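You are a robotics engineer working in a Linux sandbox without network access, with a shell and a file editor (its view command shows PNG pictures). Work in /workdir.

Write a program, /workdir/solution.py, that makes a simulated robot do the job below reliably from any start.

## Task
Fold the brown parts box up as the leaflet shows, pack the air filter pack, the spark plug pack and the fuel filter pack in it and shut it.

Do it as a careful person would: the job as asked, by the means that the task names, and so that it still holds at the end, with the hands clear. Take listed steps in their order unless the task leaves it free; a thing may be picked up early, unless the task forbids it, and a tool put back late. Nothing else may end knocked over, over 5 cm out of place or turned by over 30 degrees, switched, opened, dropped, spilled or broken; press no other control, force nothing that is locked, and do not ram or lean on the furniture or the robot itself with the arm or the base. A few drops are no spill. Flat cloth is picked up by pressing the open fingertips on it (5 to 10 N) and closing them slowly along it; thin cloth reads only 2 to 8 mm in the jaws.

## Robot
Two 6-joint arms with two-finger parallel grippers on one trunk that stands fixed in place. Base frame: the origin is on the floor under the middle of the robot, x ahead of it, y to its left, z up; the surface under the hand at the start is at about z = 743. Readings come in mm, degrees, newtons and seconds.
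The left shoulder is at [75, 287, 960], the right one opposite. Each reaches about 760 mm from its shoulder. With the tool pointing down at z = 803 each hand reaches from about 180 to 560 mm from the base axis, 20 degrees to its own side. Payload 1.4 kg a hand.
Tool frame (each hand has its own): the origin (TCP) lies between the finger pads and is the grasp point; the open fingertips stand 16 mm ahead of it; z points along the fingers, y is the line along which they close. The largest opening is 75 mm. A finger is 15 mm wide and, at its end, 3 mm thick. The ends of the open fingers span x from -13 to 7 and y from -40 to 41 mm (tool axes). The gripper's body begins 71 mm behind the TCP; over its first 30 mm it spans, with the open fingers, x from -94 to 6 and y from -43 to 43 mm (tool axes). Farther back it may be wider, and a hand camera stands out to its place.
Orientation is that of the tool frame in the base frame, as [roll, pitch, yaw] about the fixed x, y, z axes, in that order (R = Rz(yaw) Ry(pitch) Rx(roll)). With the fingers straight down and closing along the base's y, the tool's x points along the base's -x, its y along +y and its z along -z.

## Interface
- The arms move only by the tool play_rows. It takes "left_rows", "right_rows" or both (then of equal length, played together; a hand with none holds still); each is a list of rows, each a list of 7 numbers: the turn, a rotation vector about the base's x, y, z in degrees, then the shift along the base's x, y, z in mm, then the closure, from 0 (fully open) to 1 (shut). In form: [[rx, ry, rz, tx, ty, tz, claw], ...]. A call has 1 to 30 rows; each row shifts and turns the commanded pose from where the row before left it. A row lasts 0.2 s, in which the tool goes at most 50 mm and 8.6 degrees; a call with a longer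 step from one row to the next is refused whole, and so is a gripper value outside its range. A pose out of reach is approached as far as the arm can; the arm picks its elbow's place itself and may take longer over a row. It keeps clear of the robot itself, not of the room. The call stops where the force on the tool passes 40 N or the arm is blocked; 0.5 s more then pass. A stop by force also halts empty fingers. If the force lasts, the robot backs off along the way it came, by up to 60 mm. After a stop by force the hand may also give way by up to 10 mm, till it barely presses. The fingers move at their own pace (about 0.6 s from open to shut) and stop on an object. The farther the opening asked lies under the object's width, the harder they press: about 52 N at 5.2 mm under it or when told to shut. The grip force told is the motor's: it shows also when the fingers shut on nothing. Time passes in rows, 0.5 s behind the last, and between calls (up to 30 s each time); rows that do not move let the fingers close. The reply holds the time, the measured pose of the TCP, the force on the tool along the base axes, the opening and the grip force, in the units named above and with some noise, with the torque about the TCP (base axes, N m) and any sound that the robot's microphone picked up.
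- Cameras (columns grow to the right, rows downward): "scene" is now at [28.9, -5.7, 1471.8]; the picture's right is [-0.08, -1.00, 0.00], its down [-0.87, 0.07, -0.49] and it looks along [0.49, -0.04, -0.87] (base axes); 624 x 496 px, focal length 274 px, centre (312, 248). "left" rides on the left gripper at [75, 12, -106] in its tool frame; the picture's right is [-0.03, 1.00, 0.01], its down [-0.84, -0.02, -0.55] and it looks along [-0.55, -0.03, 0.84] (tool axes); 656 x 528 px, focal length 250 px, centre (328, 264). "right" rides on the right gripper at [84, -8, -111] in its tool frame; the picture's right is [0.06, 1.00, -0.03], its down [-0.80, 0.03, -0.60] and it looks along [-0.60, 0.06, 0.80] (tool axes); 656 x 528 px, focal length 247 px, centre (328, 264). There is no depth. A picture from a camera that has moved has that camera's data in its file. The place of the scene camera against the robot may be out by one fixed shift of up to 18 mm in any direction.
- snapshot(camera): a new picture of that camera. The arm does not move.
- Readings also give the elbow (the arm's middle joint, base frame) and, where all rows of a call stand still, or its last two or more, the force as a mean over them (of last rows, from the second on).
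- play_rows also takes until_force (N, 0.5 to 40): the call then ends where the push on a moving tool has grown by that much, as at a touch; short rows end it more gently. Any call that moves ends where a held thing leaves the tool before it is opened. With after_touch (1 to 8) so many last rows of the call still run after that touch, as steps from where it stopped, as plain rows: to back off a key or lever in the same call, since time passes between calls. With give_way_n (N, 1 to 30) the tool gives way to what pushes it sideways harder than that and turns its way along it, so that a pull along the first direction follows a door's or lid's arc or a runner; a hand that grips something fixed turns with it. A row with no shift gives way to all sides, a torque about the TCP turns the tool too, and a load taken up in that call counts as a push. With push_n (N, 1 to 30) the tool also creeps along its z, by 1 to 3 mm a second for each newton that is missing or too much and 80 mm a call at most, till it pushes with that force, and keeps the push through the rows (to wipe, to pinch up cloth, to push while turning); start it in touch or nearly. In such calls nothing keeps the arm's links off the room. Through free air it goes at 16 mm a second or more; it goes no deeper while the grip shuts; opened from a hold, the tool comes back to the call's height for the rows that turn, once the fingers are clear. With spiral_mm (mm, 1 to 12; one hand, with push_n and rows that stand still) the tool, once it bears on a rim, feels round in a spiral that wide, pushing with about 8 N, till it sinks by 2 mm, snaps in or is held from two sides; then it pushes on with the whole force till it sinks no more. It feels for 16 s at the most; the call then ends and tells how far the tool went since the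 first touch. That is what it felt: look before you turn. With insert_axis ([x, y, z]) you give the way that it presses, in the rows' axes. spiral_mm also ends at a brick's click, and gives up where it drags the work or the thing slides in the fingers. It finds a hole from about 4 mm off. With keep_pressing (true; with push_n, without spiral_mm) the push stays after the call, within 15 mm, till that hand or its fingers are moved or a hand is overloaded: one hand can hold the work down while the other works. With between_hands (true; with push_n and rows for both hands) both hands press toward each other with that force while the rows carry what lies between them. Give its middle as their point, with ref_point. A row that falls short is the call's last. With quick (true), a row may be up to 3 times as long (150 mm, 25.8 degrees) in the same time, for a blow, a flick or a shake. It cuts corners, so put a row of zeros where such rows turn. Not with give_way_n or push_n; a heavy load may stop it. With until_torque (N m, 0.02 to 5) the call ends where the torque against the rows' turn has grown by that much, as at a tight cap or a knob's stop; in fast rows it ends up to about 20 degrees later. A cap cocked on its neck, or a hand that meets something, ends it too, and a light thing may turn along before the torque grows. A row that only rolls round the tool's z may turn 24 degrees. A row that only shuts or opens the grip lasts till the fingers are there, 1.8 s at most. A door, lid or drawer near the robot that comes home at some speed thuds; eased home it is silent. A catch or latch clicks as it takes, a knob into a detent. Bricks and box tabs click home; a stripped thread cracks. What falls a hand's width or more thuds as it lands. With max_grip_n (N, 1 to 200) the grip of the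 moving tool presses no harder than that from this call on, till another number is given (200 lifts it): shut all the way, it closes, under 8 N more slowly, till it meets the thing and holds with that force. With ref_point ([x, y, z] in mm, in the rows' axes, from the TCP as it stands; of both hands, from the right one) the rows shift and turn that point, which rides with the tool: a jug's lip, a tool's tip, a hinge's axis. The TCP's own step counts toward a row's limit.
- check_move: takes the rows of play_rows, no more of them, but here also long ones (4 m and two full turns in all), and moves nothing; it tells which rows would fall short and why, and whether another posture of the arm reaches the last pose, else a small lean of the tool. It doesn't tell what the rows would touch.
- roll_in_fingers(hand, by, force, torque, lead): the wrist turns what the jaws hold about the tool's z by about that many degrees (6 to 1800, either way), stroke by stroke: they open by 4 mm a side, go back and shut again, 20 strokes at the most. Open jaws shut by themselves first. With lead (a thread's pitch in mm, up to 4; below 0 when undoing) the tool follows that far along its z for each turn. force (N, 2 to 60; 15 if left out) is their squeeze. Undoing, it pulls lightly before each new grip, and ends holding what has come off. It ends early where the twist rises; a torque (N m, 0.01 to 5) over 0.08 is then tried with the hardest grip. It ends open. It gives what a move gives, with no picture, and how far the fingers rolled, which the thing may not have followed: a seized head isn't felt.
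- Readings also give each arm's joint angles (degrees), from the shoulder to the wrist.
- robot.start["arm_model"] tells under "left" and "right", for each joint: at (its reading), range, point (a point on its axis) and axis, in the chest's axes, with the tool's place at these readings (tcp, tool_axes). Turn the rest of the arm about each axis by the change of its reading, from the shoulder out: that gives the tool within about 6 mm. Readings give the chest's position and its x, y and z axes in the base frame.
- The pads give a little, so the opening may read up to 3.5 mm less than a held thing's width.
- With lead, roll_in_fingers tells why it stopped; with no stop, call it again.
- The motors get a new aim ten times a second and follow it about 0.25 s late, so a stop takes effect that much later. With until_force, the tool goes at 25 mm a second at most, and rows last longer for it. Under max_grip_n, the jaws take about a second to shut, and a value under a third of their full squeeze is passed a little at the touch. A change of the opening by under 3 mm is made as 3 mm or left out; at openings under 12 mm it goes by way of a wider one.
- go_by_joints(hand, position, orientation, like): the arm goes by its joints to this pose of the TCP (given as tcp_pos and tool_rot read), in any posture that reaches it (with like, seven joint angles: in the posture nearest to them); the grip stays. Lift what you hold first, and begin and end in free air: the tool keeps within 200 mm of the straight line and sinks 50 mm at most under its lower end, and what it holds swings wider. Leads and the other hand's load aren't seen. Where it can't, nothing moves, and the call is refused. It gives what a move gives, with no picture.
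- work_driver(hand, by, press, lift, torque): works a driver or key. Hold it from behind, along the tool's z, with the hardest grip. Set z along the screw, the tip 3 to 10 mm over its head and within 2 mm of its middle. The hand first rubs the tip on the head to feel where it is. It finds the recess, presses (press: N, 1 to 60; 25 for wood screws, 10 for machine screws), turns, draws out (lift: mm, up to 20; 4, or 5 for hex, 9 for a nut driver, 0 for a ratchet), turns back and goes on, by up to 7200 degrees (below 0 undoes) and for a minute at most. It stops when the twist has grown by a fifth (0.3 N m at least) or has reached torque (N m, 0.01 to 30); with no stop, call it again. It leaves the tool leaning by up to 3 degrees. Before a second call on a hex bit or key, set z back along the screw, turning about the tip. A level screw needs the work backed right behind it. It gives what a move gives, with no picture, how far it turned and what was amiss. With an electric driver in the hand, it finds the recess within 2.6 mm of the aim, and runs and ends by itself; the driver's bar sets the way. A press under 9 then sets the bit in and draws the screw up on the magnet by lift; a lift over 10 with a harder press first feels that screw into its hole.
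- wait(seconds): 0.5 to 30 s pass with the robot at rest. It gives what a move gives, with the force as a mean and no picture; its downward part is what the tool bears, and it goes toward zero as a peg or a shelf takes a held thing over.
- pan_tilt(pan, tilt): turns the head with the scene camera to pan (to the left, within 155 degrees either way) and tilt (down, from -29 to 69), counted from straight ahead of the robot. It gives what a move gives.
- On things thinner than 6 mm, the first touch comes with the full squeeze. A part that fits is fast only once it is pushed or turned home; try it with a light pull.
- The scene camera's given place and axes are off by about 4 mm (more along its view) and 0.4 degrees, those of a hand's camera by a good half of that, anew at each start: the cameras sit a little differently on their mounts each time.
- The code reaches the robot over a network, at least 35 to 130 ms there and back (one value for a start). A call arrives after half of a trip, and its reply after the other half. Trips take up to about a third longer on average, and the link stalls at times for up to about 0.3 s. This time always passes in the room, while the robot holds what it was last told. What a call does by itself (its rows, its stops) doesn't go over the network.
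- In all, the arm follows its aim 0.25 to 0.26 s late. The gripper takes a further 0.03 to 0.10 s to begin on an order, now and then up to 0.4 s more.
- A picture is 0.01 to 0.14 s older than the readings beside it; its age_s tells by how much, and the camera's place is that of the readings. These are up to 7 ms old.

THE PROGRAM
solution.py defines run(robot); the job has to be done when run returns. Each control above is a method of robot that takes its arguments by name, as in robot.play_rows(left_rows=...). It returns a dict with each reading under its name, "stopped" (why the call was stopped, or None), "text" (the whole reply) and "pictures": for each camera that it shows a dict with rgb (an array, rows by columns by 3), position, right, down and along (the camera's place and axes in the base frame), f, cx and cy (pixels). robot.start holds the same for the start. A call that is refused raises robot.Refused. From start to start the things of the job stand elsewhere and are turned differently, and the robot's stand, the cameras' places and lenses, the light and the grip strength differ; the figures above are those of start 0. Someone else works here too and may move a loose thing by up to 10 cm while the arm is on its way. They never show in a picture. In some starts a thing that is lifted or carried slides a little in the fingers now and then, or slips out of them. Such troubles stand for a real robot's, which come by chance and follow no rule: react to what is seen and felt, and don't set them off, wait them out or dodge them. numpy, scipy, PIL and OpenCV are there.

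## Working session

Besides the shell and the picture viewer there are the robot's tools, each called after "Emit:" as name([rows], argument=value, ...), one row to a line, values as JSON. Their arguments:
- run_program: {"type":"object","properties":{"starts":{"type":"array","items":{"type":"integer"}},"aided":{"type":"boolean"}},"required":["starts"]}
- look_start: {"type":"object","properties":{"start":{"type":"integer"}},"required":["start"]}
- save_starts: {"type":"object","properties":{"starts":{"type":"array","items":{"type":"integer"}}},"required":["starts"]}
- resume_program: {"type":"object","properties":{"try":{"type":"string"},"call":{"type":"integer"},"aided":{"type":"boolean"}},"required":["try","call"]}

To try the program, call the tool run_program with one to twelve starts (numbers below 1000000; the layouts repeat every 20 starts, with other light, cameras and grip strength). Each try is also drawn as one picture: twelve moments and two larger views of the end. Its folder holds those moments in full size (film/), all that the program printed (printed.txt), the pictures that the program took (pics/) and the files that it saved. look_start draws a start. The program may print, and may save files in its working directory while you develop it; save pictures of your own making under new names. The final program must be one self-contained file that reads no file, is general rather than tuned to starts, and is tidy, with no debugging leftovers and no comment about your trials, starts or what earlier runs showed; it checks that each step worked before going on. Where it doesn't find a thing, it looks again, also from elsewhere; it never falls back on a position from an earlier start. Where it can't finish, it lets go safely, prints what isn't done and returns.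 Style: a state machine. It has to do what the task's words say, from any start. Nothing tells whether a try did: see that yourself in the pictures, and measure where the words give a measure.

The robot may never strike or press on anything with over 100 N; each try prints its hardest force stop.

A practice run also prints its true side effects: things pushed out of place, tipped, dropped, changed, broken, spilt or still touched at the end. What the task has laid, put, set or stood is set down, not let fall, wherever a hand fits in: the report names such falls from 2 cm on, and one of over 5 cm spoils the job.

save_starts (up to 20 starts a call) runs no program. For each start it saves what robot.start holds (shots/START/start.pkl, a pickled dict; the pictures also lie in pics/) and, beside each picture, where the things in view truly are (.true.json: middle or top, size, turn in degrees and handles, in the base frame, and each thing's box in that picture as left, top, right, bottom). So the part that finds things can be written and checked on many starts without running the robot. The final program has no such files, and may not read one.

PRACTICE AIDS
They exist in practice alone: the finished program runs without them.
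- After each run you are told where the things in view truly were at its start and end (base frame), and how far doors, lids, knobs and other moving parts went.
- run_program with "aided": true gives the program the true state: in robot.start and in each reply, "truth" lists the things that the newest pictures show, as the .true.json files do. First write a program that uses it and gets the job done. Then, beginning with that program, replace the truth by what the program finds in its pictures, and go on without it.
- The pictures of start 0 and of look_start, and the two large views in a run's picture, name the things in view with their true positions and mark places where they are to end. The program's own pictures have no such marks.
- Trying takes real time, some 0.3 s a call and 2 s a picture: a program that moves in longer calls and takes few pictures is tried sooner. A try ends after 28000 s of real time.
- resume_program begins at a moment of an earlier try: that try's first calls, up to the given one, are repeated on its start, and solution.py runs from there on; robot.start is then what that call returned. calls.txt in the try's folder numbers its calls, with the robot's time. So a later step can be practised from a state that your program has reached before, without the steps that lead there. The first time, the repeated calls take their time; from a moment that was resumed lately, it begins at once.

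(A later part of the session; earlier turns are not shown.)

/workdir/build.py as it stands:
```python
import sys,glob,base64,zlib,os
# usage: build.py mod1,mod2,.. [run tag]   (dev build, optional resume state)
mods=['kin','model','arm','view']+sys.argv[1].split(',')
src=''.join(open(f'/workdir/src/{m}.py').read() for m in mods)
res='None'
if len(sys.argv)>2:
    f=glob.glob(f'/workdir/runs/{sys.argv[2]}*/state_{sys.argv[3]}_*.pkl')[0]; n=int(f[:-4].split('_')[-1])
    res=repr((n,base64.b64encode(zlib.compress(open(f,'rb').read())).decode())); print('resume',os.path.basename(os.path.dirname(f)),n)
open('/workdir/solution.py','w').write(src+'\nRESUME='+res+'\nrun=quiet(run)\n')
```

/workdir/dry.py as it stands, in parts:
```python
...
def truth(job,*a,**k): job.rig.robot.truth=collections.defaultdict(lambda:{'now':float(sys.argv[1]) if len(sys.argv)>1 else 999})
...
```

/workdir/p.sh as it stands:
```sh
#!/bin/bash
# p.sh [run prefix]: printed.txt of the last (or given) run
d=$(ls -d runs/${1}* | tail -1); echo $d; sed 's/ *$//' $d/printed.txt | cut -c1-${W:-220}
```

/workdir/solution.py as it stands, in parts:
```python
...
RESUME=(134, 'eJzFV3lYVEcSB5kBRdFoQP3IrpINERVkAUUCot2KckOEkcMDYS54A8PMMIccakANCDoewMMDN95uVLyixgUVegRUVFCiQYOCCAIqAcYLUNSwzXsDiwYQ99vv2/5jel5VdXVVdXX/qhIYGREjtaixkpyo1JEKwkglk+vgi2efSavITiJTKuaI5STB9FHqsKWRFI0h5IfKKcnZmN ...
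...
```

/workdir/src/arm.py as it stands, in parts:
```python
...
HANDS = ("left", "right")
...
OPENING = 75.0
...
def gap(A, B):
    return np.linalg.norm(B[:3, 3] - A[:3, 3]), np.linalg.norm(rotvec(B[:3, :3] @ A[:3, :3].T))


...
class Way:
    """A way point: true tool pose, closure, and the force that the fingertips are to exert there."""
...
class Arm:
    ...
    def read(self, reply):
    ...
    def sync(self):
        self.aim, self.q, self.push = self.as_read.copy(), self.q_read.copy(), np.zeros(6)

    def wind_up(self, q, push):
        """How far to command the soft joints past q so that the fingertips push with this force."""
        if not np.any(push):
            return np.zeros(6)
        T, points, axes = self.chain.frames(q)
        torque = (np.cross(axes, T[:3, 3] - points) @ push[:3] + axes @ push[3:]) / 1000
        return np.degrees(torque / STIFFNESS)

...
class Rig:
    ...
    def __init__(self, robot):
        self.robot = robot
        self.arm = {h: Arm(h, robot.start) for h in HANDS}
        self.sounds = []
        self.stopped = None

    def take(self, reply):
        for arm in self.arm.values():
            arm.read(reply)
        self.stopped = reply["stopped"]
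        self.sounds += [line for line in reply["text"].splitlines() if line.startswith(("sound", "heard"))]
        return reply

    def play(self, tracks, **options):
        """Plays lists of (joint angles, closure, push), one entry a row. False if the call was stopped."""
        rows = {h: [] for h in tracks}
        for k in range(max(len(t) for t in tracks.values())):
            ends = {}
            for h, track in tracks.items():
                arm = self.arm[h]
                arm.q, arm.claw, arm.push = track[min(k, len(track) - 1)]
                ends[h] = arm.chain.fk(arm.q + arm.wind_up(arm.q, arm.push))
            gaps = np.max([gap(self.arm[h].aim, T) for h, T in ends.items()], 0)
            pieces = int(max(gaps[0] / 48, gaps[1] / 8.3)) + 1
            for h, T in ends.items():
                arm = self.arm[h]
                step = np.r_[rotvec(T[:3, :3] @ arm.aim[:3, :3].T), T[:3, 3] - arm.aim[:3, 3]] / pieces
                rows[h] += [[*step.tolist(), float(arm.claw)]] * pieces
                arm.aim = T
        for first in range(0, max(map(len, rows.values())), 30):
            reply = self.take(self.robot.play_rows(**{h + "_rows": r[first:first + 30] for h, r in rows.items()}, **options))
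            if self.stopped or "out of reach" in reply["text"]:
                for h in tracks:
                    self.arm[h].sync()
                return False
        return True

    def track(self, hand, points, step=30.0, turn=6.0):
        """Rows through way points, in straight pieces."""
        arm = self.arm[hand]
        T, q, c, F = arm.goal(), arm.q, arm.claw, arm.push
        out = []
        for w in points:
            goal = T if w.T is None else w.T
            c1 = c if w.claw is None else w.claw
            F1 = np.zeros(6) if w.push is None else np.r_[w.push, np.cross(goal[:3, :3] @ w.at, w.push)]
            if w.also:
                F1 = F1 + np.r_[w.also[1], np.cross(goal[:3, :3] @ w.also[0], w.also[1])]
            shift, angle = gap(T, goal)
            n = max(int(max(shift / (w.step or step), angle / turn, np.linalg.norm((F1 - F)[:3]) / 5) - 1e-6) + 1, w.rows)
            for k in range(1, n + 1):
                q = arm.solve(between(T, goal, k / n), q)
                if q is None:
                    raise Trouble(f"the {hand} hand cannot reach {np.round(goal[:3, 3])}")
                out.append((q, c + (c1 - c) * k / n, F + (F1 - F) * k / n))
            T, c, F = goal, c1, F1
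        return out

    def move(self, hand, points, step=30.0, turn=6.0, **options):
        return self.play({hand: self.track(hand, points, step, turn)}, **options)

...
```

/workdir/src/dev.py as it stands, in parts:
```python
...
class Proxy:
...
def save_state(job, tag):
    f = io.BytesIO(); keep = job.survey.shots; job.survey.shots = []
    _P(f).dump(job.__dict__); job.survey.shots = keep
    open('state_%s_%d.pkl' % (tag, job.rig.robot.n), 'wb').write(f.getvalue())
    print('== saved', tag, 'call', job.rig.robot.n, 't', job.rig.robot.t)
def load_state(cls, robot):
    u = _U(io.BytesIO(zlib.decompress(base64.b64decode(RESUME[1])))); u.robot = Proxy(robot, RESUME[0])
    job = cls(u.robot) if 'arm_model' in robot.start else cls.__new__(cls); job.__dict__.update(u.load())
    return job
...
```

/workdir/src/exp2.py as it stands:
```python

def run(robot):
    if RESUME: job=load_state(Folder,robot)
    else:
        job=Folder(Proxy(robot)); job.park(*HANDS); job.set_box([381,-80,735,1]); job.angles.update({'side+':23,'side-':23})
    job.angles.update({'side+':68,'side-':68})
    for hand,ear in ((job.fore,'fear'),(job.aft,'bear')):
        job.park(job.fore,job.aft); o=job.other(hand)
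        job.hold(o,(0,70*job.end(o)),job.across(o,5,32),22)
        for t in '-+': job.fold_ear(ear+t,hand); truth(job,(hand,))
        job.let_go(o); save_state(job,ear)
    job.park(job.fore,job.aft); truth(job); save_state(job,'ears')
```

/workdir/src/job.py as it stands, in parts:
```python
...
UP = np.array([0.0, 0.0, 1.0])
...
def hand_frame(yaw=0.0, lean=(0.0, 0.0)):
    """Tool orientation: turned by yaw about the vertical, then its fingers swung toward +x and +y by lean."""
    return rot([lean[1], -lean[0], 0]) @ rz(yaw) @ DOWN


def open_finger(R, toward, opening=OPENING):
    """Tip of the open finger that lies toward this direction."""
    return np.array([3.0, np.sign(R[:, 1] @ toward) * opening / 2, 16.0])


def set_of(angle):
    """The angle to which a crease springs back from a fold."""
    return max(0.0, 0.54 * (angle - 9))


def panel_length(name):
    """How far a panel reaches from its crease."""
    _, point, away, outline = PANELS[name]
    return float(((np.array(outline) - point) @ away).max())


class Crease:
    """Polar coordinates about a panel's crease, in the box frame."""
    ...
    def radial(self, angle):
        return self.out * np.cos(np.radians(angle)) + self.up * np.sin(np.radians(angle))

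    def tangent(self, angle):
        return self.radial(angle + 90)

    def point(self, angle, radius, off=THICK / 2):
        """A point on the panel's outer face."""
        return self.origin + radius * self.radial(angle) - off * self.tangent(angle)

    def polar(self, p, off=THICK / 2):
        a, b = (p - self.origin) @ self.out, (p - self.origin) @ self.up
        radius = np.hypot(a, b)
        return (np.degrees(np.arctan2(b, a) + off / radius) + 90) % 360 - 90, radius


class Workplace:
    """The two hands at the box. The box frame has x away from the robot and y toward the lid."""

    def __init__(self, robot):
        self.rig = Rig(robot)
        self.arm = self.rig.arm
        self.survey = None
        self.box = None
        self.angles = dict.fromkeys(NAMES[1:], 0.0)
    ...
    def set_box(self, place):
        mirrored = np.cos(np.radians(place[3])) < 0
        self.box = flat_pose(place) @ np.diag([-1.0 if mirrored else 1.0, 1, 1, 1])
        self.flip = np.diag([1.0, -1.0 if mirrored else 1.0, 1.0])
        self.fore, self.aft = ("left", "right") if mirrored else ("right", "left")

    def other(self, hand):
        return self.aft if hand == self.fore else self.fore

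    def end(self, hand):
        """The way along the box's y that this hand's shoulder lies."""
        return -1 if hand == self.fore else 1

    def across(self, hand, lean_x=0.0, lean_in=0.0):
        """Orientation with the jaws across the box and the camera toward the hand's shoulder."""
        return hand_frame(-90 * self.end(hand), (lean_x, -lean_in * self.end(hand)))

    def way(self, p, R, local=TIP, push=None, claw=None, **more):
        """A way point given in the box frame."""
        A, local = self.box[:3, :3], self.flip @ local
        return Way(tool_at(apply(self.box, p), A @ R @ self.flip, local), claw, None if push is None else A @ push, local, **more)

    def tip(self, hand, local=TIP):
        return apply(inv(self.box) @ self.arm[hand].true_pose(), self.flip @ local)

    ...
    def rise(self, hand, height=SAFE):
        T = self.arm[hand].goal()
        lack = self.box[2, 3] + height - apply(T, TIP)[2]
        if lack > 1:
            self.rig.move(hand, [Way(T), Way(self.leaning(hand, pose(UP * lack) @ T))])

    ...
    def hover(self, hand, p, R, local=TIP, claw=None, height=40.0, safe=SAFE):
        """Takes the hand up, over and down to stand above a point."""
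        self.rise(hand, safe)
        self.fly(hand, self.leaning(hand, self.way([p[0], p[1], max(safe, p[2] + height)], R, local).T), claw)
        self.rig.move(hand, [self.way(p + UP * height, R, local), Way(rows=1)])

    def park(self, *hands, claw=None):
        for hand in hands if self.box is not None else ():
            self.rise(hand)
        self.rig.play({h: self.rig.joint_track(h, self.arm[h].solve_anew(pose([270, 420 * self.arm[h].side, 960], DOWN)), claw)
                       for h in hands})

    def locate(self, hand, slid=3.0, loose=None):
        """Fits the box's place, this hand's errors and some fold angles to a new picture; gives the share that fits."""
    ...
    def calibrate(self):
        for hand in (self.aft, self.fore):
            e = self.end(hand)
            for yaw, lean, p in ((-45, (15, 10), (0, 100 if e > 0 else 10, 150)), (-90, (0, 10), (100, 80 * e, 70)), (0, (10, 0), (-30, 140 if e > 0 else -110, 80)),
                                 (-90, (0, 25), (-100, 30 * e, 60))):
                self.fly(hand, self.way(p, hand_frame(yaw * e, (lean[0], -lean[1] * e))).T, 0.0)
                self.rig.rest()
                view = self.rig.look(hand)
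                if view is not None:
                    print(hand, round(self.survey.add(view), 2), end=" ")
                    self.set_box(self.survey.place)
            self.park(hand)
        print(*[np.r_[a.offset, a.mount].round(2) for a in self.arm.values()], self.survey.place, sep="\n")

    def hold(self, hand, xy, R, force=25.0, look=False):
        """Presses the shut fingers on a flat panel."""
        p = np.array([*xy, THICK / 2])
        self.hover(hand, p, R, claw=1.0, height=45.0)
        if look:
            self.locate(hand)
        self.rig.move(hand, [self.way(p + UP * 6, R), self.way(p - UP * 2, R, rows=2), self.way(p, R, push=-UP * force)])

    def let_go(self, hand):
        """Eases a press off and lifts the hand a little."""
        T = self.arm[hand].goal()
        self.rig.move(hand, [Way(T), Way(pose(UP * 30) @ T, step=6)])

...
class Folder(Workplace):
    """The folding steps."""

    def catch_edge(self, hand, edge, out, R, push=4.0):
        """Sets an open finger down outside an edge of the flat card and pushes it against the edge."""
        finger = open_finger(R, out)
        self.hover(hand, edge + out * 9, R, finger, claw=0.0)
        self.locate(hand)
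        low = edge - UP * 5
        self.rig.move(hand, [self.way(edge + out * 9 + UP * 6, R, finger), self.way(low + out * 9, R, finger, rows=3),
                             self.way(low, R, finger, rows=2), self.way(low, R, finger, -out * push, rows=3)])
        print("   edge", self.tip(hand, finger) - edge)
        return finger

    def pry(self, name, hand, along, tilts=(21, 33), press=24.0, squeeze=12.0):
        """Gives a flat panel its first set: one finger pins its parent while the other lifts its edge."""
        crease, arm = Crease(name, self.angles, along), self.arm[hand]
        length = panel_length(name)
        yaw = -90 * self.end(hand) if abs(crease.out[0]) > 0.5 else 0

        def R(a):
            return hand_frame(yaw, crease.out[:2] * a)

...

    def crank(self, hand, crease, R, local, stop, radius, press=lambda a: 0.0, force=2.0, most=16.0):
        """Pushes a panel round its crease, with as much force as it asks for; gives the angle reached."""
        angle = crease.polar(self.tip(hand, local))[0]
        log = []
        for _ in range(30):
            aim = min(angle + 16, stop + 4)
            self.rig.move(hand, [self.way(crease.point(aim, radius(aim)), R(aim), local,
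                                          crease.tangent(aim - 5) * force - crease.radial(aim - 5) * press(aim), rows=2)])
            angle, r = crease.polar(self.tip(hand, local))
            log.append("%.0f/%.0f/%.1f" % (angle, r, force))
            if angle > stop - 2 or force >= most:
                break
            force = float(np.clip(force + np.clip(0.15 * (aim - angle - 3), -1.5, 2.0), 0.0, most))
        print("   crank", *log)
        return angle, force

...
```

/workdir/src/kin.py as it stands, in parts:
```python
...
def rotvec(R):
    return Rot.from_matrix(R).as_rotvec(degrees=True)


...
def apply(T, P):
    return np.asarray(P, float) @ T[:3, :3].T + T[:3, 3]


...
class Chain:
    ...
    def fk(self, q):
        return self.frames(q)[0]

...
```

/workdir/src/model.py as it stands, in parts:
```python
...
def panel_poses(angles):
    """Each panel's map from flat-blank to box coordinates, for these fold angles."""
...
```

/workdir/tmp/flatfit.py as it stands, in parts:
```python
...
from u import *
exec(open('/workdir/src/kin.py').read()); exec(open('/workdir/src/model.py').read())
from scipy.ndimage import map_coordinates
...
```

Emit:
resume_program(try="027_start1", call=134, aided=true)

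```text
start 1: the program ran to its end; ended at 329 s after 97 calls; force stops 0; side effects: none; picture: runs/029_start1/film.png
truly, at the start (base frame, mm): brown parts box middle [324.0, -103.0, 734.0], turned 2.0 degrees; air filter pack middle [324.0, -352.0, 743.0], turned 176.0 degrees; brown parts box inside top [324.0, -101.0, 735.0], turned 2.0 degrees; spark plug pack middle [484.0, -377.0, 745.0], turned -32.0 degrees; fuel filter pack middle [420.0, 356.0, 744.0], turned -130.0 degrees; brown parts box inner wall middle [328.0, -270.0, 734.0], turned to -0.0 degrees (shut 90.0, open 0.0); brown parts box wall top middle [327.0, -241.0, 734.0], turned to -0.0 degrees (shut 90.0, open 0.0); brown parts box lid middle [318.0, 109.0, 734.0], turned to 0.0 degrees (shut 90.0, open 0.0); brown parts box front wall middle [327.0, -211.0, 734.0], turned to -0.0 degrees (shut 90.0, open 0.0); brown parts box back wall middle [321.0, 6.0, 734.0], turned to -0.0 degrees (shut 90.0, open 0.0); brown parts box left lid wing middle [205.0, 109.0, 734.0], turned to 0.0 degrees (shut 90.0, open 0.0); brown parts box left back ear middle [198.0, 2.0, 734.0], turned to 0.0 degrees (shut 90.0, open 0.0); brown parts box right front ear middle [450.0, -207.0, 734.0], turned to -0.0 degrees (shut 90.0, open 0.0); brown parts box lid flap middle [315.0, 207.0, 734.0], turned to 0.0 degrees (shut 90.0, open 0.0); brown parts box left front ear middle [204.0, -213.0, 734.0], turned to -0.0 degrees (shut 90.0, open 0.0); brown parts box right lid wing middle [430.0, 115.0, 734.0], turned to 0.0 degrees (shut 90.0, open 0.0)
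truly, at the end (base frame, mm): brown parts box middle [389.0, -88.0, 734.0], turned -2.0 degrees; air filter pack middle [324.0, -352.0, 743.0], turned 176.0 degrees; brown parts box inside top [389.0, -86.0, 735.0], turned -2.0 degrees; spark plug pack middle [484.0, -377.0, 745.0], turned -32.0 degrees; fuel filter pack middle [420.0, 356.0, 744.0], turned -130.0 degrees; brown parts box inner wall middle [383.0, -255.0, 734.0], turned to -0.0 degrees (shut 90.0, open 0.0); brown parts box lid flap middle [401.0, 222.0, 734.0], turned to 0.0 degrees (shut 90.0, open 0.0); brown parts box left front ear middle [284.0, -162.0, 773.0], turned to 90.5 degrees (shut 90.0, open 0.0); brown parts box wall top middle [384.0, -226.0, 734.0], turned to -0.0 degrees (shut 90.0, open 0.0); brown parts box front wall middle [385.0, -196.0, 734.0], turned to 0.0 degrees (shut 90.0, open 0.0); brown parts box left lid wing middle [285.0, 131.0, 734.0], turned to 0.0 degrees (shut 90.0, open 0.0); brown parts box lid middle [397.0, 123.0, 734.0], turned to 0.0 degrees (shut 90.0, open 0.0); brown parts box right front ear middle [476.0, -168.0, 773.0], turned to 92.4 degrees (shut 90.0, open 0.0); brown parts box left side middle [271.0, -83.0, 749.0], turned to 33.3 degrees (shut 90.0, open 0.0); brown parts box right lid wing middle [510.0, 122.0, 734.0], turned to 0.0 degrees (shut 90.0, open 0.0); brown parts box left back ear middle [274.0, 24.0, 748.0], turned to -0.9 degrees (shut 90.0, open 0.0)
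truly, parts that move: brown parts box inner wall turns from 90 (shut) to 0 (open) degrees: -0 at the start, -0 to -0 on the way, -0 at the end; brown parts box wall top turns from 90 (shut) to 0 (open) degrees: -0 at the start, -0 to -0 on the way, -0 at the end; brown parts box lid turns from 90 (shut) to 0 (open) degrees: 0 at the start, 0 to 0 on the way, 0 at the end; brown parts box front wall turns from 90 (shut) to 0 (open) degrees: -0 at the start, -0 to -0 on the way, 0 at the end; brown parts box back wall turns from 90 (shut) to 0 (open) degrees: -0 at the start, -0 to -0 on the way, -0 at the end; brown parts box left lid wing turns from 90 (shut) to 0 (open) degrees: 0 at the start, 0 to 0 on the way, 0 at the end; brown parts box left back ear turns from 90 (shut) to 0 (open) degrees: 0 at the start, -1.2 to 0 on the way, -0.9 at the end; brown parts box right front ear turns from 90 (shut) to 0 (open) degrees: -0 at the start, -0.6 to 163.5 on the way, 92.4 at the end
```

```bash
cd /workdir && W=450 ./p.sh
```

```text
runs/029_start1
   locate right 0.85 182 [ 2.2 -1.8 -0.1] [1.8 1.  0.9] [ 0.5 -5.1]
   crank 11/48/2.0 23/47/0.9 36/47/1.0 49/43/1.0 62/41/1.1 78/38/1.0 92/35/0.7 108/35/0.5 122/37/0.1 134/39/0.0 147/39/0.2 157/39/0.2 164/39/0.6 166/39/1.1
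T n158 384 -88 734 0 0 fear-=163 side-=51 bear-=-1 side+=68
T n161 384 -88 734 0 0 bear-=-1 fear-=91 side-=55 side+=68
   locate right 0.73 228 [-0.3  1.6  0.2] [ 2.   0.4 -0.1] [ 0.6 -0.9]
   crank 12/51/2.0 25/51/1.3 39/49/1.3 54/44/1.1 66/39/0.7 81/36/0.9 97/35/0.6 110/36/0.1 123/37/0.2 134/37/0.1 146/39/0.4 155/38/0.6 162/38/1.3 163/38/2.0 167/37/2.5
T n181 384 -88 734 1 0 fear+=164 side+=46 bear-=-1 side-=55 fear-=91
T n184 384 -88 734 1 0 fear+=93 bear-=-1 side-=55 side+=54 fear-=91
== saved fear call 185 t 270.4
   locate left 0.74 138 [-1.6 -1.7  0.2] [ 0.4  0.7 -0.5] [-13.3   1.8]
   crank -35/66/2.0 -31/66/3.7 7/52/5.1 53/52/3.6 84/47/2.1 102/38/0.6 115/38/0.0 128/38/0.0 144/37/0.0 157/39/0.0 169/37/0.0
T n206 389 -88 734 -2 0 side-=33 bear-=-1 fear+=92 fear-=90 side+=54
T n209 389 -88 734 -2 0 fear+=92 fear-=90 side+=54 bear-=-1 side-=33
   locate left 0.28 176 [ 1.9 -0.  -0.1] [-3.4 -1.2  1.3] [-3.7  1.4]
   crank 32/54/2.0 51/46/0.5 65/41/0.0 79/37/0.0 90/35/0.0 106/36/0.2 120/36/0.0 137/36/0.0 155/39/0.0 168/43/0.0
T n224 389 -88 734 -2 0 side+=53 fear+=92 bear+=-2 fear-=90 side-=33 bear-=-1
T n227 389 -88 734 -2 0 fear+=92 fear-=90 side+=53 side-=33 bear+=-2
== saved bear call 228 t 324.3
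T n231 389 -88 734 -2 0 fear-=90 fear+=92 side-=33
== saved ears call 231 t 329.3
```

```bash
cd /workdir
python3 - <<'E'
s=open('src/job.py').read()
a=s.index("    def crank(")
s=s[:a]+'''    def crank(self, hand, crease, stance, stop, force=1.5, most=16.0, stride=16.0):
        """Pushes a panel round its crease, with as much force as it asks for; gives the angle reached and the force."""
        angle = crease.polar(self.tip(hand, stance(0).finger))[0]
        log = []
        for _ in range(36):
            aim = min(angle + stride, stop + 4)
            self.rig.move(hand, [self.on_arc(crease, stance, aim, force, rows=2)])
            angle, r = crease.polar(self.tip(hand, stance(aim).finger))
            log.append("%.0f/%.0f/%.1f" % (angle, r, force))
            if angle > stop - 2 or force >= most:
                break
            force = float(np.clip(force + np.clip(0.15 * (aim - angle - 3), -1.5, 2.0), 0.0, most))
        print("   crank", *log)
        return angle, force

    def on_arc(self, crease, stance, angle, force=0.0, **more):
        s = stance(angle)
        push = crease.tangent(angle - 5) * force - crease.radial(angle - 5) * s.press
        return self.way(crease.point(angle, s.radius), s.R, s.finger, push, 1 - s.width / OPENING, **more)

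    def overfold(self, name, hand, y, hold_y, stop=172.0, most=16.0):
        """Folds a pried side or wing over its parent and lets it spring back."""
        s = 1 if name.endswith("+") else -1
        holder = self.other(hand)
        crease, length = Crease(name, self.angles, y), panel_length(name)
        self.hold(holder, (-s * 45, hold_y), self.across(holder, 15 if s > 0 else -8, 35), 27.0)

        def stance(a):
            R = self.across(hand, -s * np.interp(a, (40, 100), (10, 5)), np.interp(a, (40, 120), (18, 28)))
            return Stance(R, crease.out, length - 11 * np.sin(np.radians(np.clip(a + 10, 0, 90))), press=np.interp(a, (25, 60), (3, 0)))

        self.catch_edge(hand, crease.point(0, length * np.cos(np.radians(self.angles[name]))), crease.out, stance(0).R, 3.0)
        angle, force = self.crank(hand, crease, stance, stop, 2.0, most)
        truth(self, (hand,))
        self.rig.move(hand, [self.on_arc(crease, stance, a, force * max(0, a - 80) / 100) for a in np.arange(angle - 8, 60, -10)])
        self.angles[name] = set_of(angle)
        self.rise(hand)
        self.let_go(holder)

    def fold_ear(self, name, hand, stop=154.0):
        """Leads an ear round by its lower edge, far enough that it stays square to its side, and stands that side up."""
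        s, e, side = (1 if name.endswith("+") else -1), self.end(hand), "side" + name[-1]
        crease = Crease(name, {side: 90}, s * (96.5 + 11))

        def stance(a):
            R = self.across(hand, -s * np.interp(a, (50, 120), (9, 0)), 26)
            return Stance(R, (s, 0, 0), np.interp(a, (20, 90, 160), (48, 35, 40)))

        first = stance(0)
        self.hover(hand, crease.point(-70, first.radius), first.R, first.finger, claw=0.0, height=65)
        self.locate(hand, loose={side: 8, name: 8})
        self.rig.move(hand, [self.on_arc(crease, stance, a, step=20) for a in (-70, -55, -40)])
        angle, _ = self.crank(hand, crease, stance, stop, 1.0, 6.0)
        truth(self, (hand,))
        self.angles[name] = set_of(angle)
        R = self.across(hand, 3 * s, 26)
        self.rig.move(hand, [self.on_arc(crease, stance, a) for a in (135, 115, 95, 70, 45, 15)]
                      + [self.way((s * x, e * y, z), R, first.finger, step=15) for x, y, z in ((122, 100, 25), (122, 62, 30), (95, 62, 30), (104, 62, 30), (106, 62, 70))])
        self.angles[side] = 90.0
        self.rise(hand)

    def fold_front(self):
        """Raises the front wall, rolls the inner wall over the ears and pinches it home."""
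        hand, holder = self.fore, self.aft
        wall = Crease("front", {})
        roll = Crease("rim", {"front": 90})
        roll.origin = roll.origin + (0, 3.5, 2.5)
        self.hold(holder, (0, 40), self.across(holder, 5, 32), 24.0)

        def lifting(a):
            return Stance(hand_frame(0, (0, np.interp(a, (30, 90), (36, 26)))), (0, 1, 0), np.interp(a, (5, 60), (104, 99)),
                          np.interp(a, (30, 70), (0, 54)), np.interp(a, (25, 50), (2.0, 0)))

        def rolling(a):
            lean = np.interp(a, (0, 80, 160), (26, 16, 0))
            width = min(54.0, (roll.point(a, 43)[1] + 83.5) / np.cos(np.radians(lean))) if a > 80 else 54.0
            return Stance(hand_frame(0, (0, lean)), (0, 1, 0), 43.0, width)

        first = lifting(0)
        self.hover(hand, wall.point(0, 125), first.R, first.finger, claw=1.0)
        self.locate(hand, loose={"inner": 8})
        self.rig.move(hand, [self.way(wall.point(0, 125) + UP * 3, first.R, first.finger), self.way(wall.point(0, 106) + UP * 1, first.R, first.finger, (0, 2, 0), rows=3)])
        _, force = self.crank(hand, wall, lifting, 88, 1.0, 8.0, 9.0)
        truth(self, (hand, "scene"))
        _, force = self.crank(hand, roll, rolling, 100, force, 10.0)
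        truth(self, (hand, "scene"))
        for a in (115, 130, 145, 160):
            self.rig.move(hand, [self.way(roll.point(a, 43), rolling(a).R, rolling(a).finger, -UP * force, 1 - rolling(a).width / OPENING, rows=3)], max_grip_n=25)
            print("   ", *np.round(roll.polar(self.tip(hand, open_finger(rolling(a).R, (0, 1, 0), self.arm[hand].width)))), self.arm[hand].width); truth(self, (hand,))
        R = hand_frame()
        self.rig.move(hand, [self.way((0, -78, 13), R, claw=1.0, rows=2), Way(rows=5)])
        print("   pinch", self.arm[hand].width); truth(self, (hand,))
        self.rig.move(hand, [Way(claw=0.6, rows=3)], max_grip_n=200)
        self.rise(hand)
        self.let_go(holder)
        self.angles.update(dict.fromkeys(("front", "rim", "inner", "fear+", "fear-", "side+", "side-"), 90.0))
'''
s=s.replace('''class Workplace:''','''class Stance:
    """How a hand stands to a panel that it pushes with the finger lying toward the given direction."""

    def __init__(self, R, toward, radius, width=OPENING, press=0.0):
        self.R, self.radius, self.width, self.press = R, radius, width, press
        self.finger = open_finger(R, toward, width)


class Workplace:''')
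open('src/job.py','w').write(s)
open('src/exp2.py','w').write('''
def run(robot):
    if RESUME: job=load_state(Folder,robot)
    else:
        job=Folder(Proxy(robot)); job.park(*HANDS); job.set_box([381,-80,735,1])
    job.angles.update({'side+':91,'side-':93,'fear+':-38,'fear-':-40,'bear+':-38,'bear-':-40})
    for hand,ear in ((job.aft,'bear'),(job.fore,'fear')):
        job.park(job.fore,job.aft); o=job.other(hand)
        job.hold(o,(0,70*job.end(o)),job.across(o,5,32),22)
        for t in '-+': job.fold_ear(ear+t,hand); truth(job,(hand,))
        job.let_go(o)
    job.park(job.fore,job.aft); truth(job); save_state(job,'ears')
    job.pry('inner',job.fore,-15,(21,27)); job.park(job.fore); truth(job); save_state(job,'pin')
    job.fold_front(); job.park(*HANDS); truth(job); save_state(job,'front')
''')
E
python3 build.py job,dev,exp2; python3 dry.py 2>&1 | tail -8;  python3 build.py job,dev,exp2 026 o2
```

```text
dry done
resume 026_start1 156
```

Emit:
resume_program(try="026_start1", call=156, aided=true)

```text
start 1: the program ran to its end; ended at 451 s after 168 calls; force stops 0; side effects: none; picture: runs/030_start1/film.png
truly, at the start (base frame, mm): brown parts box middle [324.0, -103.0, 734.0], turned 2.0 degrees; air filter pack middle [324.0, -352.0, 743.0], turned 176.0 degrees; brown parts box inside top [324.0, -101.0, 735.0], turned 2.0 degrees; spark plug pack middle [484.0, -377.0, 745.0], turned -32.0 degrees; fuel filter pack middle [420.0, 356.0, 744.0], turned -130.0 degrees; brown parts box inner wall middle [328.0, -270.0, 734.0], turned to -0.0 degrees (shut 90.0, open 0.0); brown parts box wall top middle [327.0, -241.0, 734.0], turned to -0.0 degrees (shut 90.0, open 0.0); brown parts box lid middle [318.0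, 109.0, 734.0], turned to 0.0 degrees (shut 90.0, open 0.0); brown parts box front wall middle [327.0, -211.0, 734.0], turned to -0.0 degrees (shut 90.0, open 0.0); brown parts box back wall middle [321.0, 6.0, 734.0], turned to -0.0 degrees (shut 90.0, open 0.0); brown parts box left lid wing middle [205.0, 109.0, 734.0], turned to 0.0 degrees (shut 90.0, open 0.0); brown parts box left back ear middle [198.0, 2.0, 734.0], turned to 0.0 degrees (shut 90.0, open 0.0); brown parts box right front ear middle [450.0, -207.0, 734.0], turned to -0.0 degrees (shut 90.0, open 0.0); brown parts box lid flap middle [315.0, 207.0, 734.0], turned to 0.0 degrees (shut 90.0, open 0.0); brown parts box left front ear middle [204.0, -213.0, 734.0], turned to -0.0 degrees (shut 90.0, open 0.0); brown parts box right lid wing middle [430.0, 115.0, 734.0], turned to 0.0 degrees (shut 90.0, open 0.0)
truly, at the end (base frame, mm): brown parts box middle [386.0, -93.0, 734.0], turned 1.0 degrees; air filter pack middle [324.0, -352.0, 743.0], turned 176.0 degrees; brown parts box inside top [386.0, -91.0, 735.0], turned 1.0 degrees; spark plug pack middle [484.0, -377.0, 745.0], turned -32.0 degrees; fuel filter pack middle [420.0, 356.0, 744.0], turned -130.0 degrees; brown parts box wall top middle [388.0, -206.0, 779.0], turned to 56.0 degrees (shut 90.0, open 0.0); brown parts box inner wall middle [387.0, -184.0, 798.0], turned to 34.6 degrees (shut 90.0, open 0.0); brown parts box left front ear middle [320.0, -173.0, 760.0], turned to 88.2 degrees (shut 90.0, open 0.0); brown parts box lid flap middle [383.0, 217.0, 734.0], turned to 0.0 degrees (shut 90.0, open 0.0); brown parts box front wall middle [387.0, -191.0, 755.0], turned to 52.0 degrees (shut 90.0, open 0.0); brown parts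 box right front ear middle [454.0, -172.0, 760.0], turned to 87.9 degrees (shut 90.0, open 0.0); brown parts box left lid wing middle [272.0, 120.0, 734.0], turned to 0.0 degrees (shut 90.0, open 0.0); brown parts box left side middle [290.0, -94.0, 761.0], turned to 90.0 degrees (shut 90.0, open 0.0); brown parts box lid middle [384.0, 118.0, 734.0], turned to 0.1 degrees (shut 90.0, open 0.0); brown parts box right lid wing middle [497.0, 123.0, 734.0], turned to 0.0 degrees (shut 90.0, open 0.0); brown parts box right side middle [483.0, -92.0, 761.0], turned to 90.0 degrees (shut 90.0, open 0.0)
truly, parts that move: brown parts box inner wall turns from 90 (shut) to 0 (open) degrees: -0 at the start, -1.3 to 63.1 on the way, 34.6 at the end; brown parts box wall top turns from 90 (shut) to 0 (open) degrees: -0 at the start, -0 to 98.2 on the way, 56 at the end; brown parts box lid turns from 90 (shut) to 0 (open) degrees: 0 at the start, 0 to 2.7 on the way, 0.1 at the end; brown parts box front wall turns from 90 (shut) to 0 (open) degrees: -0 at the start, -0.3 to 90.5 on the way, 52 at the end; brown parts box back wall turns from 90 (shut) to 0 (open) degrees: -0 at the start, -3.6 to 0.3 on the way, -0.2 at the end; brown parts box left lid wing turns from 90 (shut) to 0 (open) degrees: 0 at the start, 0 to 0 on the way, 0 at the end; brown parts box left back ear turns from 90 (shut) to 0 (open) degrees: 0 at the start, -75.7 to 65.8 on the way, 65.4 at the end; brown parts box right front ear turns from 90 (shut) to 0 (open) degrees: -0 at the start, -73.8 to 160.6 on the way, 87.9 at the end
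```

```bash
cd /workdir && W=300 ./p.sh
```

```text
runs/030_start1
   locate left 0.87 229 [ 0.5 -2.6 -0.4] [ 0.3  1.3 -0.7] [ 2.5 -3.4]
   crank -22/49/1.0 -9/50/0.1 3/50/0.1 14/49/0.3 21/48/0.6 34/46/1.5 33/46/1.6 36/47/3.6 39/47/5.1 40/47/6.0
T n176 384 -88 735 0 1 bear-=48 back=-4 lid=3 fear-=-43 side-=95 fear+=-36 side+=90
T n179 384 -89 734 1 0 bear-=66 fear-=-43 fear+=-36 side-=90 side+=90 bear+=-36
   locate left 0.85 228 [3.5 3.2 0. ] [-3.2 -1.1  0.9] [-0.1  2.2]
   crank -14/46/1.0 -1/49/0.0 10/50/0.0 20/49/0.3 33/47/0.7 43/47/0.7 48/45/1.2 53/44/2.4 61/42/3.5 72/40/4.3 111/41/4.7 152/41/3.2
T n196 384 -89 734 1 0 bear+=164 side+=82 fear-=-43 side-=90 fear+=-36 bear-=66
T n199 384 -89 734 1 0 bear+=84 fear-=-43 side-=90 fear+=-36 side+=83 bear-=66
   locate right 0.67 223 [-2.8 -3.4 -0.1] [0.6 0.5 0.1] [ 0.8 -1.9]
   crank -20/47/1.0 -8/48/0.0 3/46/0.1 14/47/0.5 30/47/0.8 40/46/0.4 50/44/0.9 52/42/1.2 64/40/3.0 82/37/3.1 102/35/2.4 118/37/1.2 134/38/0.7 148/40/0.4 156/41/0.2
T n225 384 -89 734 1 0 fear-=164 bear+=84 side-=83 bear-=66 side+=83 fear+=-36
T n228 384 -89 734 1 0 bear+=84 bear-=66 fear-=88 side+=83 side-=88
   locate right 0.92 246 [0.7 1.9 0.6] [ 1.4 -0.  -0.1] [-5.9  2.2]
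   crank -21/45/1.0 -7/45/0.0 4/45/0.0 15/48/0.2 28/48/0.6 37/48/0.6 51/46/1.1 60/42/1.1 70/38/1.6 88/36/2.1 108/37/1.3 122/38/0.2 131/39/0.1 146/37/0.7 156/38/0.3
T n248 384 -89 734 1 0 fear+=160 bear+=84 bear-=66 side+=78 fear-=88 side-=88
T n251 384 -89 734 1 0 bear+=84 bear-=66 fear+=88 side+=88 side-=88 fear-=88
T n255 384 -89 734 1 0 fear-=88 fear+=88 side-=88 side+=88
== saved ears call 255 t 364.8
   locate right 0.71 142 [ 0.6  1.4 -0.3] [0.4 0.5 0.2] []
   pry 70.3 65.5 30.0 52.0 [ 1.2 -2.1 -0.2]
T n263 384 -90 734 1 0 inner=15 rim=16 fear-=88 fear+=88 side-=88 side+=88 bear+=84 bear-=66
   pry 67.3 54.0 37.0 45.0 [ 1.3 -6.2 -0.3]
T n268 384 -89 734 1 0 rim=4 inner=-1 fear-=88 fear+=94 side-=88 side+=90 bear+=83 bear-=66
T n273 384 -88 734 0 0 inner=-1 rim=4 fear-=88 fear+=88 side-=88 side+=90
== saved pin call 273 t 392.5
   locate right 0.66 217 [-0.1 -0.8 -0.3] [1.4 0.1 0.4] [-10.]
   crank 7/111/1.0 13/110/1.0 18/109/1.1 23/108/1.2 27/108/1.3 33/107/1.6 37/106/1.7 43/105/2.0 50/103/2.0 58/102/1.8 66/101/1.5 73/101/1.2 81/100/1.1 90/100/0.8
T n296 384 -88 734 0 0 inner=9 rim=19 bear+=83 front=77 bear-=66 side+=90 fear+=89 fear-=88 side-=88
   crank 8/44/0.8 22/43/0.7 31/43/0.6 38/43/1.2 45/42/2.1 55/42/3.0 68/42/3.4 81/41/3.4 97/41/3.3 103/40/3.0
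T n308 384 -88 734 0 0 rim=88 inner=13 front=90 bear+=83 fear+=90 fear-=90 bear-=66 side+=90 side-=89
    112.0 41.0 47.0
T n310 384 -88 734 0 0 rim=97 inner=13 front=90 bear+=83 fear+=90 fear-=90 bear-=66 side+=90 side-=90
    121.0 40.0 39.6
T n312 384 -88 734 0 0 rim=98 inner=20 front=90 fear+=90 bear+=83 fear-=90 bear-=66 side+=90 side-=90
   # 313 stopped in row 3 (right hand): the held thing left the tool; the commanded pose is now the measured one
    134.0 36.0 31.1
T n314 384 -88 734 0 0 rim=98 inner=38 front=90 fear+=90 bear+=83 fear-=90 bear-=66 side+=90 side-=90
   # 315 stopped in row 3 (right hand): the held thing left the tool; the commanded pose is now the measured one
    153.0 33.0 20.7
T n316 384 -88 734 0 0 rim=98 inner=59 front=90 fear+=90 fear-=90 bear+=83 bear-=66 side+=90 side-=90
   pinch 18.9
T n318 385 -88 734 0 0 rim=96 inner=63 front=89 fear+=90 fear-=90 bear+=83 bear-=66 side+=90 side-=90
   # 322 left hand out of reach, approached as far as the arm can: row 2 (row 2: the arm would meet the other arm; short by 29.0 mm and 0.0 degrees)
T n324 386 -93 734 1 0 rim=56 inner=35 fear-=88 front=52 fear+=88 side-=90 side+=90
== saved front call 324 t 450.4
```

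```bash
cd /workdir
python3 - <<'E'
s=open('src/arm.py').read()
a=s.index("    def play("); b=s.index("    def track(")
s=s[:a]+'''    def play(self, tracks, **options):
        """Plays lists of (joint angles, closure, push), one entry a row. False if the robot stopped short."""
        done, count = 0, max(map(len, tracks.values()))
        while done < count:
            rows, entry = {h: [] for h in tracks}, []
            while done < count:
                states = {h: track[min(done, len(track) - 1)] for h, track in tracks.items()}
                ends = {h: self.arm[h].chain.fk(q + self.arm[h].wind_up(q, push)) for h, (q, _, push) in states.items()}
                shift, turn = np.max([gap(self.arm[h].aim, T) for h, T in ends.items()], 0)
                pieces = int(max(shift / 48, turn / 8.3)) + 1
                if len(entry) + pieces > 30:
                    break
                for h, T in ends.items():
                    arm = self.arm[h]
                    arm.q, arm.claw, arm.push = states[h]
                    step = np.r_[rotvec(T[:3, :3] @ arm.aim[:3, :3].T), T[:3, 3] - arm.aim[:3, 3]] / pieces
                    rows[h] += [[*step.tolist(), float(np.clip(arm.claw, 0, 1))]] * pieces
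                    arm.aim = T
                done += 1
                entry += [done] * pieces
            reply = self.take(self.robot.play_rows(**{h + "_rows": r for h, r in rows.items()}, **options))
            if self.stopped or "out of reach" in reply["text"]:
                for h in tracks:
                    self.arm[h].sync()
                slipped = re.search(r"row (\\d+).*held thing left", reply["text"])
                if self.carrying or not slipped:
                    return False
                done = entry[min(int(slipped.group(1)), len(entry)) - 1]
                done -= done == count and len(entry) > 1
        return True

'''+s[b:]
s=s.replace("        self.stopped = None\n\n","        self.stopped = None\n        self.carrying = False            # a card that gives way between the jaws is not a lost load\n\n")
open('src/arm.py','w').write(s)
s=open('src/kin.py').read()
open('src/kin.py','w').write("import re\n"+s)
s=open('src/job.py').read()
a=s.index("        truth(self, (hand, \"scene\"))\n        for a in (115"); b=s.index("        self.rig.move(hand, [Way(claw=0.6")
s=s[:a]+'''        self.rig.move(hand, [self.way(roll.point(a, 43), rolling(a).R, rolling(a).finger, -UP * force, 1 - rolling(a).width / OPENING, rows=3)
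                             for a in (115, 130, 145)], max_grip_n=25)
        R = hand_frame()
        self.rig.move(hand, [self.way((0, -70, 9), R, push=-UP * 3, rows=3)])
        for grip in (25, 35, 60):
            self.rig.move(hand, [self.way((0, -77, 10), R, claw=1.0, rows=2), Way(rows=5)], max_grip_n=grip)
            print("   pinch", self.arm[hand].width, self.tip(hand)); truth(self, (hand,))
            if self.arm[hand].width < 11:
                break
'''+s[b:]
s=s.replace('''        self.rise(hand)
        self.let_go(holder)
        self.angles.update''','''        self.park(hand)
        self.let_go(holder)
        self.angles.update''')
open('src/job.py','w').write(s)
open('src/exp2.py','w').write('''
def run(robot):
    job=load_state(Folder,robot); job.rig.carrying=False
    job.fold_front(); job.park(*HANDS); truth(job); save_state(job,'front')
''')
E
python3 build.py job,dev,exp2 030 pin
```

```text
resume 030_start1 273
```

Emit:
resume_program(try="030_start1", call=273, aided=true)

```text
start 1: the program ran to its end; ended at 454 s after 48 calls; force stops 0; side effects: none; picture: runs/031_start1/film.png
truly, at the start (base frame, mm): brown parts box middle [324.0, -103.0, 734.0], turned 2.0 degrees; air filter pack middle [324.0, -352.0, 743.0], turned 176.0 degrees; brown parts box inside top [324.0, -101.0, 735.0], turned 2.0 degrees; spark plug pack middle [484.0, -377.0, 745.0], turned -32.0 degrees; fuel filter pack middle [420.0, 356.0, 744.0], turned -130.0 degrees; brown parts box inner wall middle [328.0, -270.0, 734.0], turned to -0.0 degrees (shut 90.0, open 0.0); brown parts box wall top middle [327.0, -241.0, 734.0], turned to -0.0 degrees (shut 90.0, open 0.0); brown parts box lid middle [318.0, 109.0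, 734.0], turned to 0.0 degrees (shut 90.0, open 0.0); brown parts box front wall middle [327.0, -211.0, 734.0], turned to -0.0 degrees (shut 90.0, open 0.0); brown parts box back wall middle [321.0, 6.0, 734.0], turned to -0.0 degrees (shut 90.0, open 0.0); brown parts box left lid wing middle [205.0, 109.0, 734.0], turned to 0.0 degrees (shut 90.0, open 0.0); brown parts box left back ear middle [198.0, 2.0, 734.0], turned to 0.0 degrees (shut 90.0, open 0.0); brown parts box right front ear middle [450.0, -207.0, 734.0], turned to -0.0 degrees (shut 90.0, open 0.0); brown parts box lid flap middle [315.0, 207.0, 734.0], turned to 0.0 degrees (shut 90.0, open 0.0); brown parts box left front ear middle [204.0, -213.0, 734.0], turned to -0.0 degrees (shut 90.0, open 0.0); brown parts box right lid wing middle [430.0, 115.0, 734.0], turned to 0.0 degrees (shut 90.0, open 0.0)
truly, at the end (base frame, mm): brown parts box middle [385.0, -88.0, 734.0], turned 1.0 degrees; air filter pack middle [324.0, -352.0, 743.0], turned 176.0 degrees; brown parts box inside top [385.0, -87.0, 735.0], turned 1.0 degrees; spark plug pack middle [484.0, -377.0, 745.0], turned -32.0 degrees; fuel filter pack middle [420.0, 356.0, 744.0], turned -130.0 degrees; brown parts box lid flap middle [382.0, 221.0, 734.0], turned to 0.0 degrees (shut 90.0, open 0.0); brown parts box left front ear middle [319.0, -167.0, 760.0], turned to 89.6 degrees (shut 90.0, open 0.0); brown parts box wall top middle [386.0, -167.0, 788.0], turned to 69.8 degrees (shut 90.0, open 0.0); brown parts box front wall middle [386.0, -170.0, 761.0], turned to 89.8 degrees (shut 90.0, open 0.0); brown parts box inner wall middle [386.0, -163.0, 763.0], turned to 108.6 degrees (shut 90.0, open 0.0); brown parts box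 lid middle [383.0, 123.0, 734.0], turned to 0.0 degrees (shut 90.0, open 0.0); brown parts box left lid wing middle [270.0, 125.0, 734.0], turned to 0.0 degrees (shut 90.0, open 0.0); brown parts box right lid wing middle [495.0, 128.0, 734.0], turned to 0.0 degrees (shut 90.0, open 0.0); brown parts box left side middle [288.0, -89.0, 761.0], turned to 90.0 degrees (shut 90.0, open 0.0); brown parts box left back ear middle [314.0, 1.0, 760.0], turned to 65.5 degrees (shut 90.0, open 0.0); brown parts box back wall middle [384.0, 20.0, 734.0], turned to -0.0 degrees (shut 90.0, open 0.0)
truly, parts that move: brown parts box inner wall turns from 90 (shut) to 0 (open) degrees: -0 at the start, -1.3 to 108.7 on the way, 108.6 at the end; brown parts box wall top turns from 90 (shut) to 0 (open) degrees: -0 at the start, -0 to 97.7 on the way, 69.8 at the end; brown parts box lid turns from 90 (shut) to 0 (open) degrees: 0 at the start, 0 to 2.7 on the way, 0 at the end; brown parts box front wall turns from 90 (shut) to 0 (open) degrees: -0 at the start, -0.3 to 90.5 on the way, 89.8 at the end; brown parts box back wall turns from 90 (shut) to 0 (open) degrees: -0 at the start, -3.6 to 0.3 on the way, -0 at the end; brown parts box left lid wing turns from 90 (shut) to 0 (open) degrees: 0 at the start, 0 to 0 on the way, 0 at the end; brown parts box left back ear turns from 90 (shut) to 0 (open) degrees: 0 at the start, -41.6 to 65.8 on the way, 65.5 at the end; brown parts box right front ear turns from 90 (shut) to 0 (open) degrees: -0 at the start, -35.9 to 160.6 on the way, 89.6 at the end
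```

```bash
cd /workdir && W=300 ./p.sh
```

```text
runs/031_start1
   locate right 0.65 219 [-0.1 -0.5 -0.3] [1.4 0.1 0.5] [-10.4]
   crank 7/111/1.0 13/110/1.0 18/109/1.1 24/109/1.2 28/108/1.3 32/107/1.5 37/106/1.8 43/106/2.0 50/103/2.0 57/102/1.8 65/101/1.6 72/101/1.3 80/100/1.2 88/101/0.9
T n296 384 -88 734 0 0 inner=9 rim=19 bear+=83 front=76 bear-=66 side+=90 fear+=89 fear-=88 side-=88
   crank 7/43/0.9 20/42/0.6 29/42/0.6 35/41/1.2 43/41/2.2 55/41/2.9 66/40/3.1 80/40/3.3 95/40/3.3 103/40/3.0
   # 308 stopped in row 1 (right hand): the held thing left the tool; the commanded pose is now the measured one
   # 309 stopped in row 2 (right hand): the held thing left the tool; the commanded pose is now the measured one
   pinch 20.4 [ -0.  -71.3  11.6]
T n312 385 -88 734 1 0 inner=81 front=89 rim=84 fear+=90 fear-=90 bear+=83 bear-=66 side+=90 side-=90
   pinch 8.9 [  0.5 -76.2  12.1]
T n314 385 -88 734 1 0 front=90 inner=109 rim=71 fear+=90 fear-=90 bear+=83 bear-=66 side+=90 side-=90
T n321 385 -88 734 1 0 fear-=90 rim=70 front=90 inner=109 side-=90 bear-=66
== saved front call 321 t 453.7
```

```bash
cd /workdir
python3 - <<'E'
s=open('src/job.py').read()
a=s.index("    def overfold("); b=s.index("    def fold_ear(")
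s=s[:a]+'''    def overfold(self, name, hand, along, stop=176.0, most=16.0):
        """Folds a pried panel over its parent and lets it spring back."""
        crease, length = Crease(name, self.angles, along), panel_length(name)
        s = np.sign(crease.out[0].round())

        def stance(a):
            radius, press = length - 11 * np.sin(np.radians(np.clip(a + 10, 0, 90))), np.interp(a, (25, 60), (3, 0))
            if s == 0:
                return Stance(hand_frame(0, (0, -np.interp(a, (60, 150), (36, 20)))), -crease.out, radius, 0.0, press)
            return Stance(self.across(hand, -s * np.interp(a, (40, 100), (10, 7)), np.interp(a, (40, 120), (18, 28))), crease.out, radius, OPENING, press)

        first, edge = stance(0), crease.point(0, length * np.cos(np.radians(self.angles[name])))
        self.hover(hand, edge + crease.out * 14, first.R, first.finger, 1 - first.width / OPENING)
        self.locate(hand, loose={name: 8})
        self.rig.move(hand, [self.way(edge + crease.out * 14 + UP * 6, first.R, first.finger), self.way(edge + crease.out * 8, first.R, first.finger, rows=2),
                             self.way(edge, first.R, first.finger, -crease.out * 3, rows=3)])
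        angle, force = self.crank(hand, crease, stance, stop, 2.0, most)
        truth(self, (hand,))
        self.rig.move(hand, [self.on_arc(crease, stance, a, min(force, 6) * max(0, a - 80) / 100) for a in np.arange(angle - 8, 60, -10)])
        self.angles[name] = set_of(angle)
        self.rise(hand)

'''+s[b:]
a=s.index("    def catch_edge("); b=s.index("    def pry(")
s=s[:a]+s[b:]
s+='''
    def shut_lid(self):
        """Swings the back wall and the lid over, with a finger on the rim that holds the box and guides the flap in."""
        hand, guide = self.aft, self.fore
        back, lid = Crease("back", {}), Crease("lid", {"back": 90})
        slope, rim = hand_frame(0, (0, 37)), np.array([0, -72.0, 56.0])
        self.hover(guide, rim, slope, claw=1.0)
        self.locate(guide)
        self.rig.move(guide, [self.way(rim + UP * 8, slope), self.way(rim, slope, rows=2), self.way(rim, slope, push=-UP * 10)])
        print("   rim", self.tip(guide) - rim)
        grasp = Crease("flap", {}).point(self.angles["flap"], 24, 0)

        def carried(a, **more):
            T = panel_poses({"back": a})["back"]
            return self.way(apply(T, grasp), T[:3, :3] @ hand_frame(0, (0, -a / 3)), **more)

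        self.hover(hand, grasp, hand_frame(), claw=0.5)
        self.rig.move(hand, [carried(0), carried(0, claw=1.0, rows=4), Way(rows=3)], max_grip_n=15)
        print("   flap", self.arm[hand].width)
        self.rig.move(hand, [carried(a) for a in (*range(4, 37, 4), 30, 24, 18)] + [carried(18, claw=0.6, rows=3)])
        truth(self, (hand,))

        def lifting(a):
            return Stance(hand_frame(0, (0, -38)), (0, -1, 0), np.interp(a, (10, 50, 90), (200, 192, 175)), 0.0)

        def closing(a):
            return Stance(hand_frame(0, (0, -36)), (0, -1, 0), np.interp(a, (0, 30), (120, 105)), 0.0, -np.interp(a, (20, 40), (0, 1.0)))

        first = lifting(0)
        self.rig.move(hand, [self.way((0, 265, 140), hand_frame()), self.way((0, 330, 120), first.R, claw=1.0), self.way((0, 310, 12), first.R), self.on_arc(back, lifting, 4)], max_grip_n=200)
        self.crank(hand, back, lifting, 95, 0.5, 5.0, 6.0)
        truth(self, (guide, "scene"))
        for stop in (45, 65, 78):
            self.crank(hand, lid, closing, stop, 1.5, 8.0, 7.0)
            truth(self, (guide, "scene"))
        self.rig.move(guide, [self.way(rim, slope), self.way(rim - slope[:, 2] * 60, slope, step=8)])
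        self.crank(hand, lid, closing, 90, 2.5, 12.0, 7.0)
        truth(self, (guide, "scene"))
        self.let_go(hand)
'''
open('src/job.py','w').write(s)
open('src/exp2.py','w').write('''
def run(robot):
    if RESUME: job=load_state(Folder,robot)
    else:
        job=Folder(Proxy(robot)); job.park(*HANDS); job.set_box([381,-80,735,1])
    for n,al in (('wing+',235),('wing-',235),('flap',0)):
        job.pry(n,job.aft,al)
    job.park(job.aft); save_state(job,'wp')
    for n,s in (('wing+',1),('wing-',-1),('flap',0)):
        job.hold(job.fore,(-s*40,160 if s else 170),job.across(job.fore,5+8*s,32),25)
        job.overfold(n,job.aft,255*abs(s),176 if s else 155,9); truth(job,(job.aft,)); job.park(job.aft); job.let_go(job.fore)
    job.park(*HANDS); truth(job); save_state(job,'wings')
    job.shut_lid(); job.park(job.fore); job.park(job.aft); truth(job); save_state(job,'shut')
''')
E
python3 build.py job,dev,exp2; python3 dry.py 2>&1 | tail -8;  python3 build.py job,dev,exp2 031 front
```

```text
dry done
resume 031_start1 321
```

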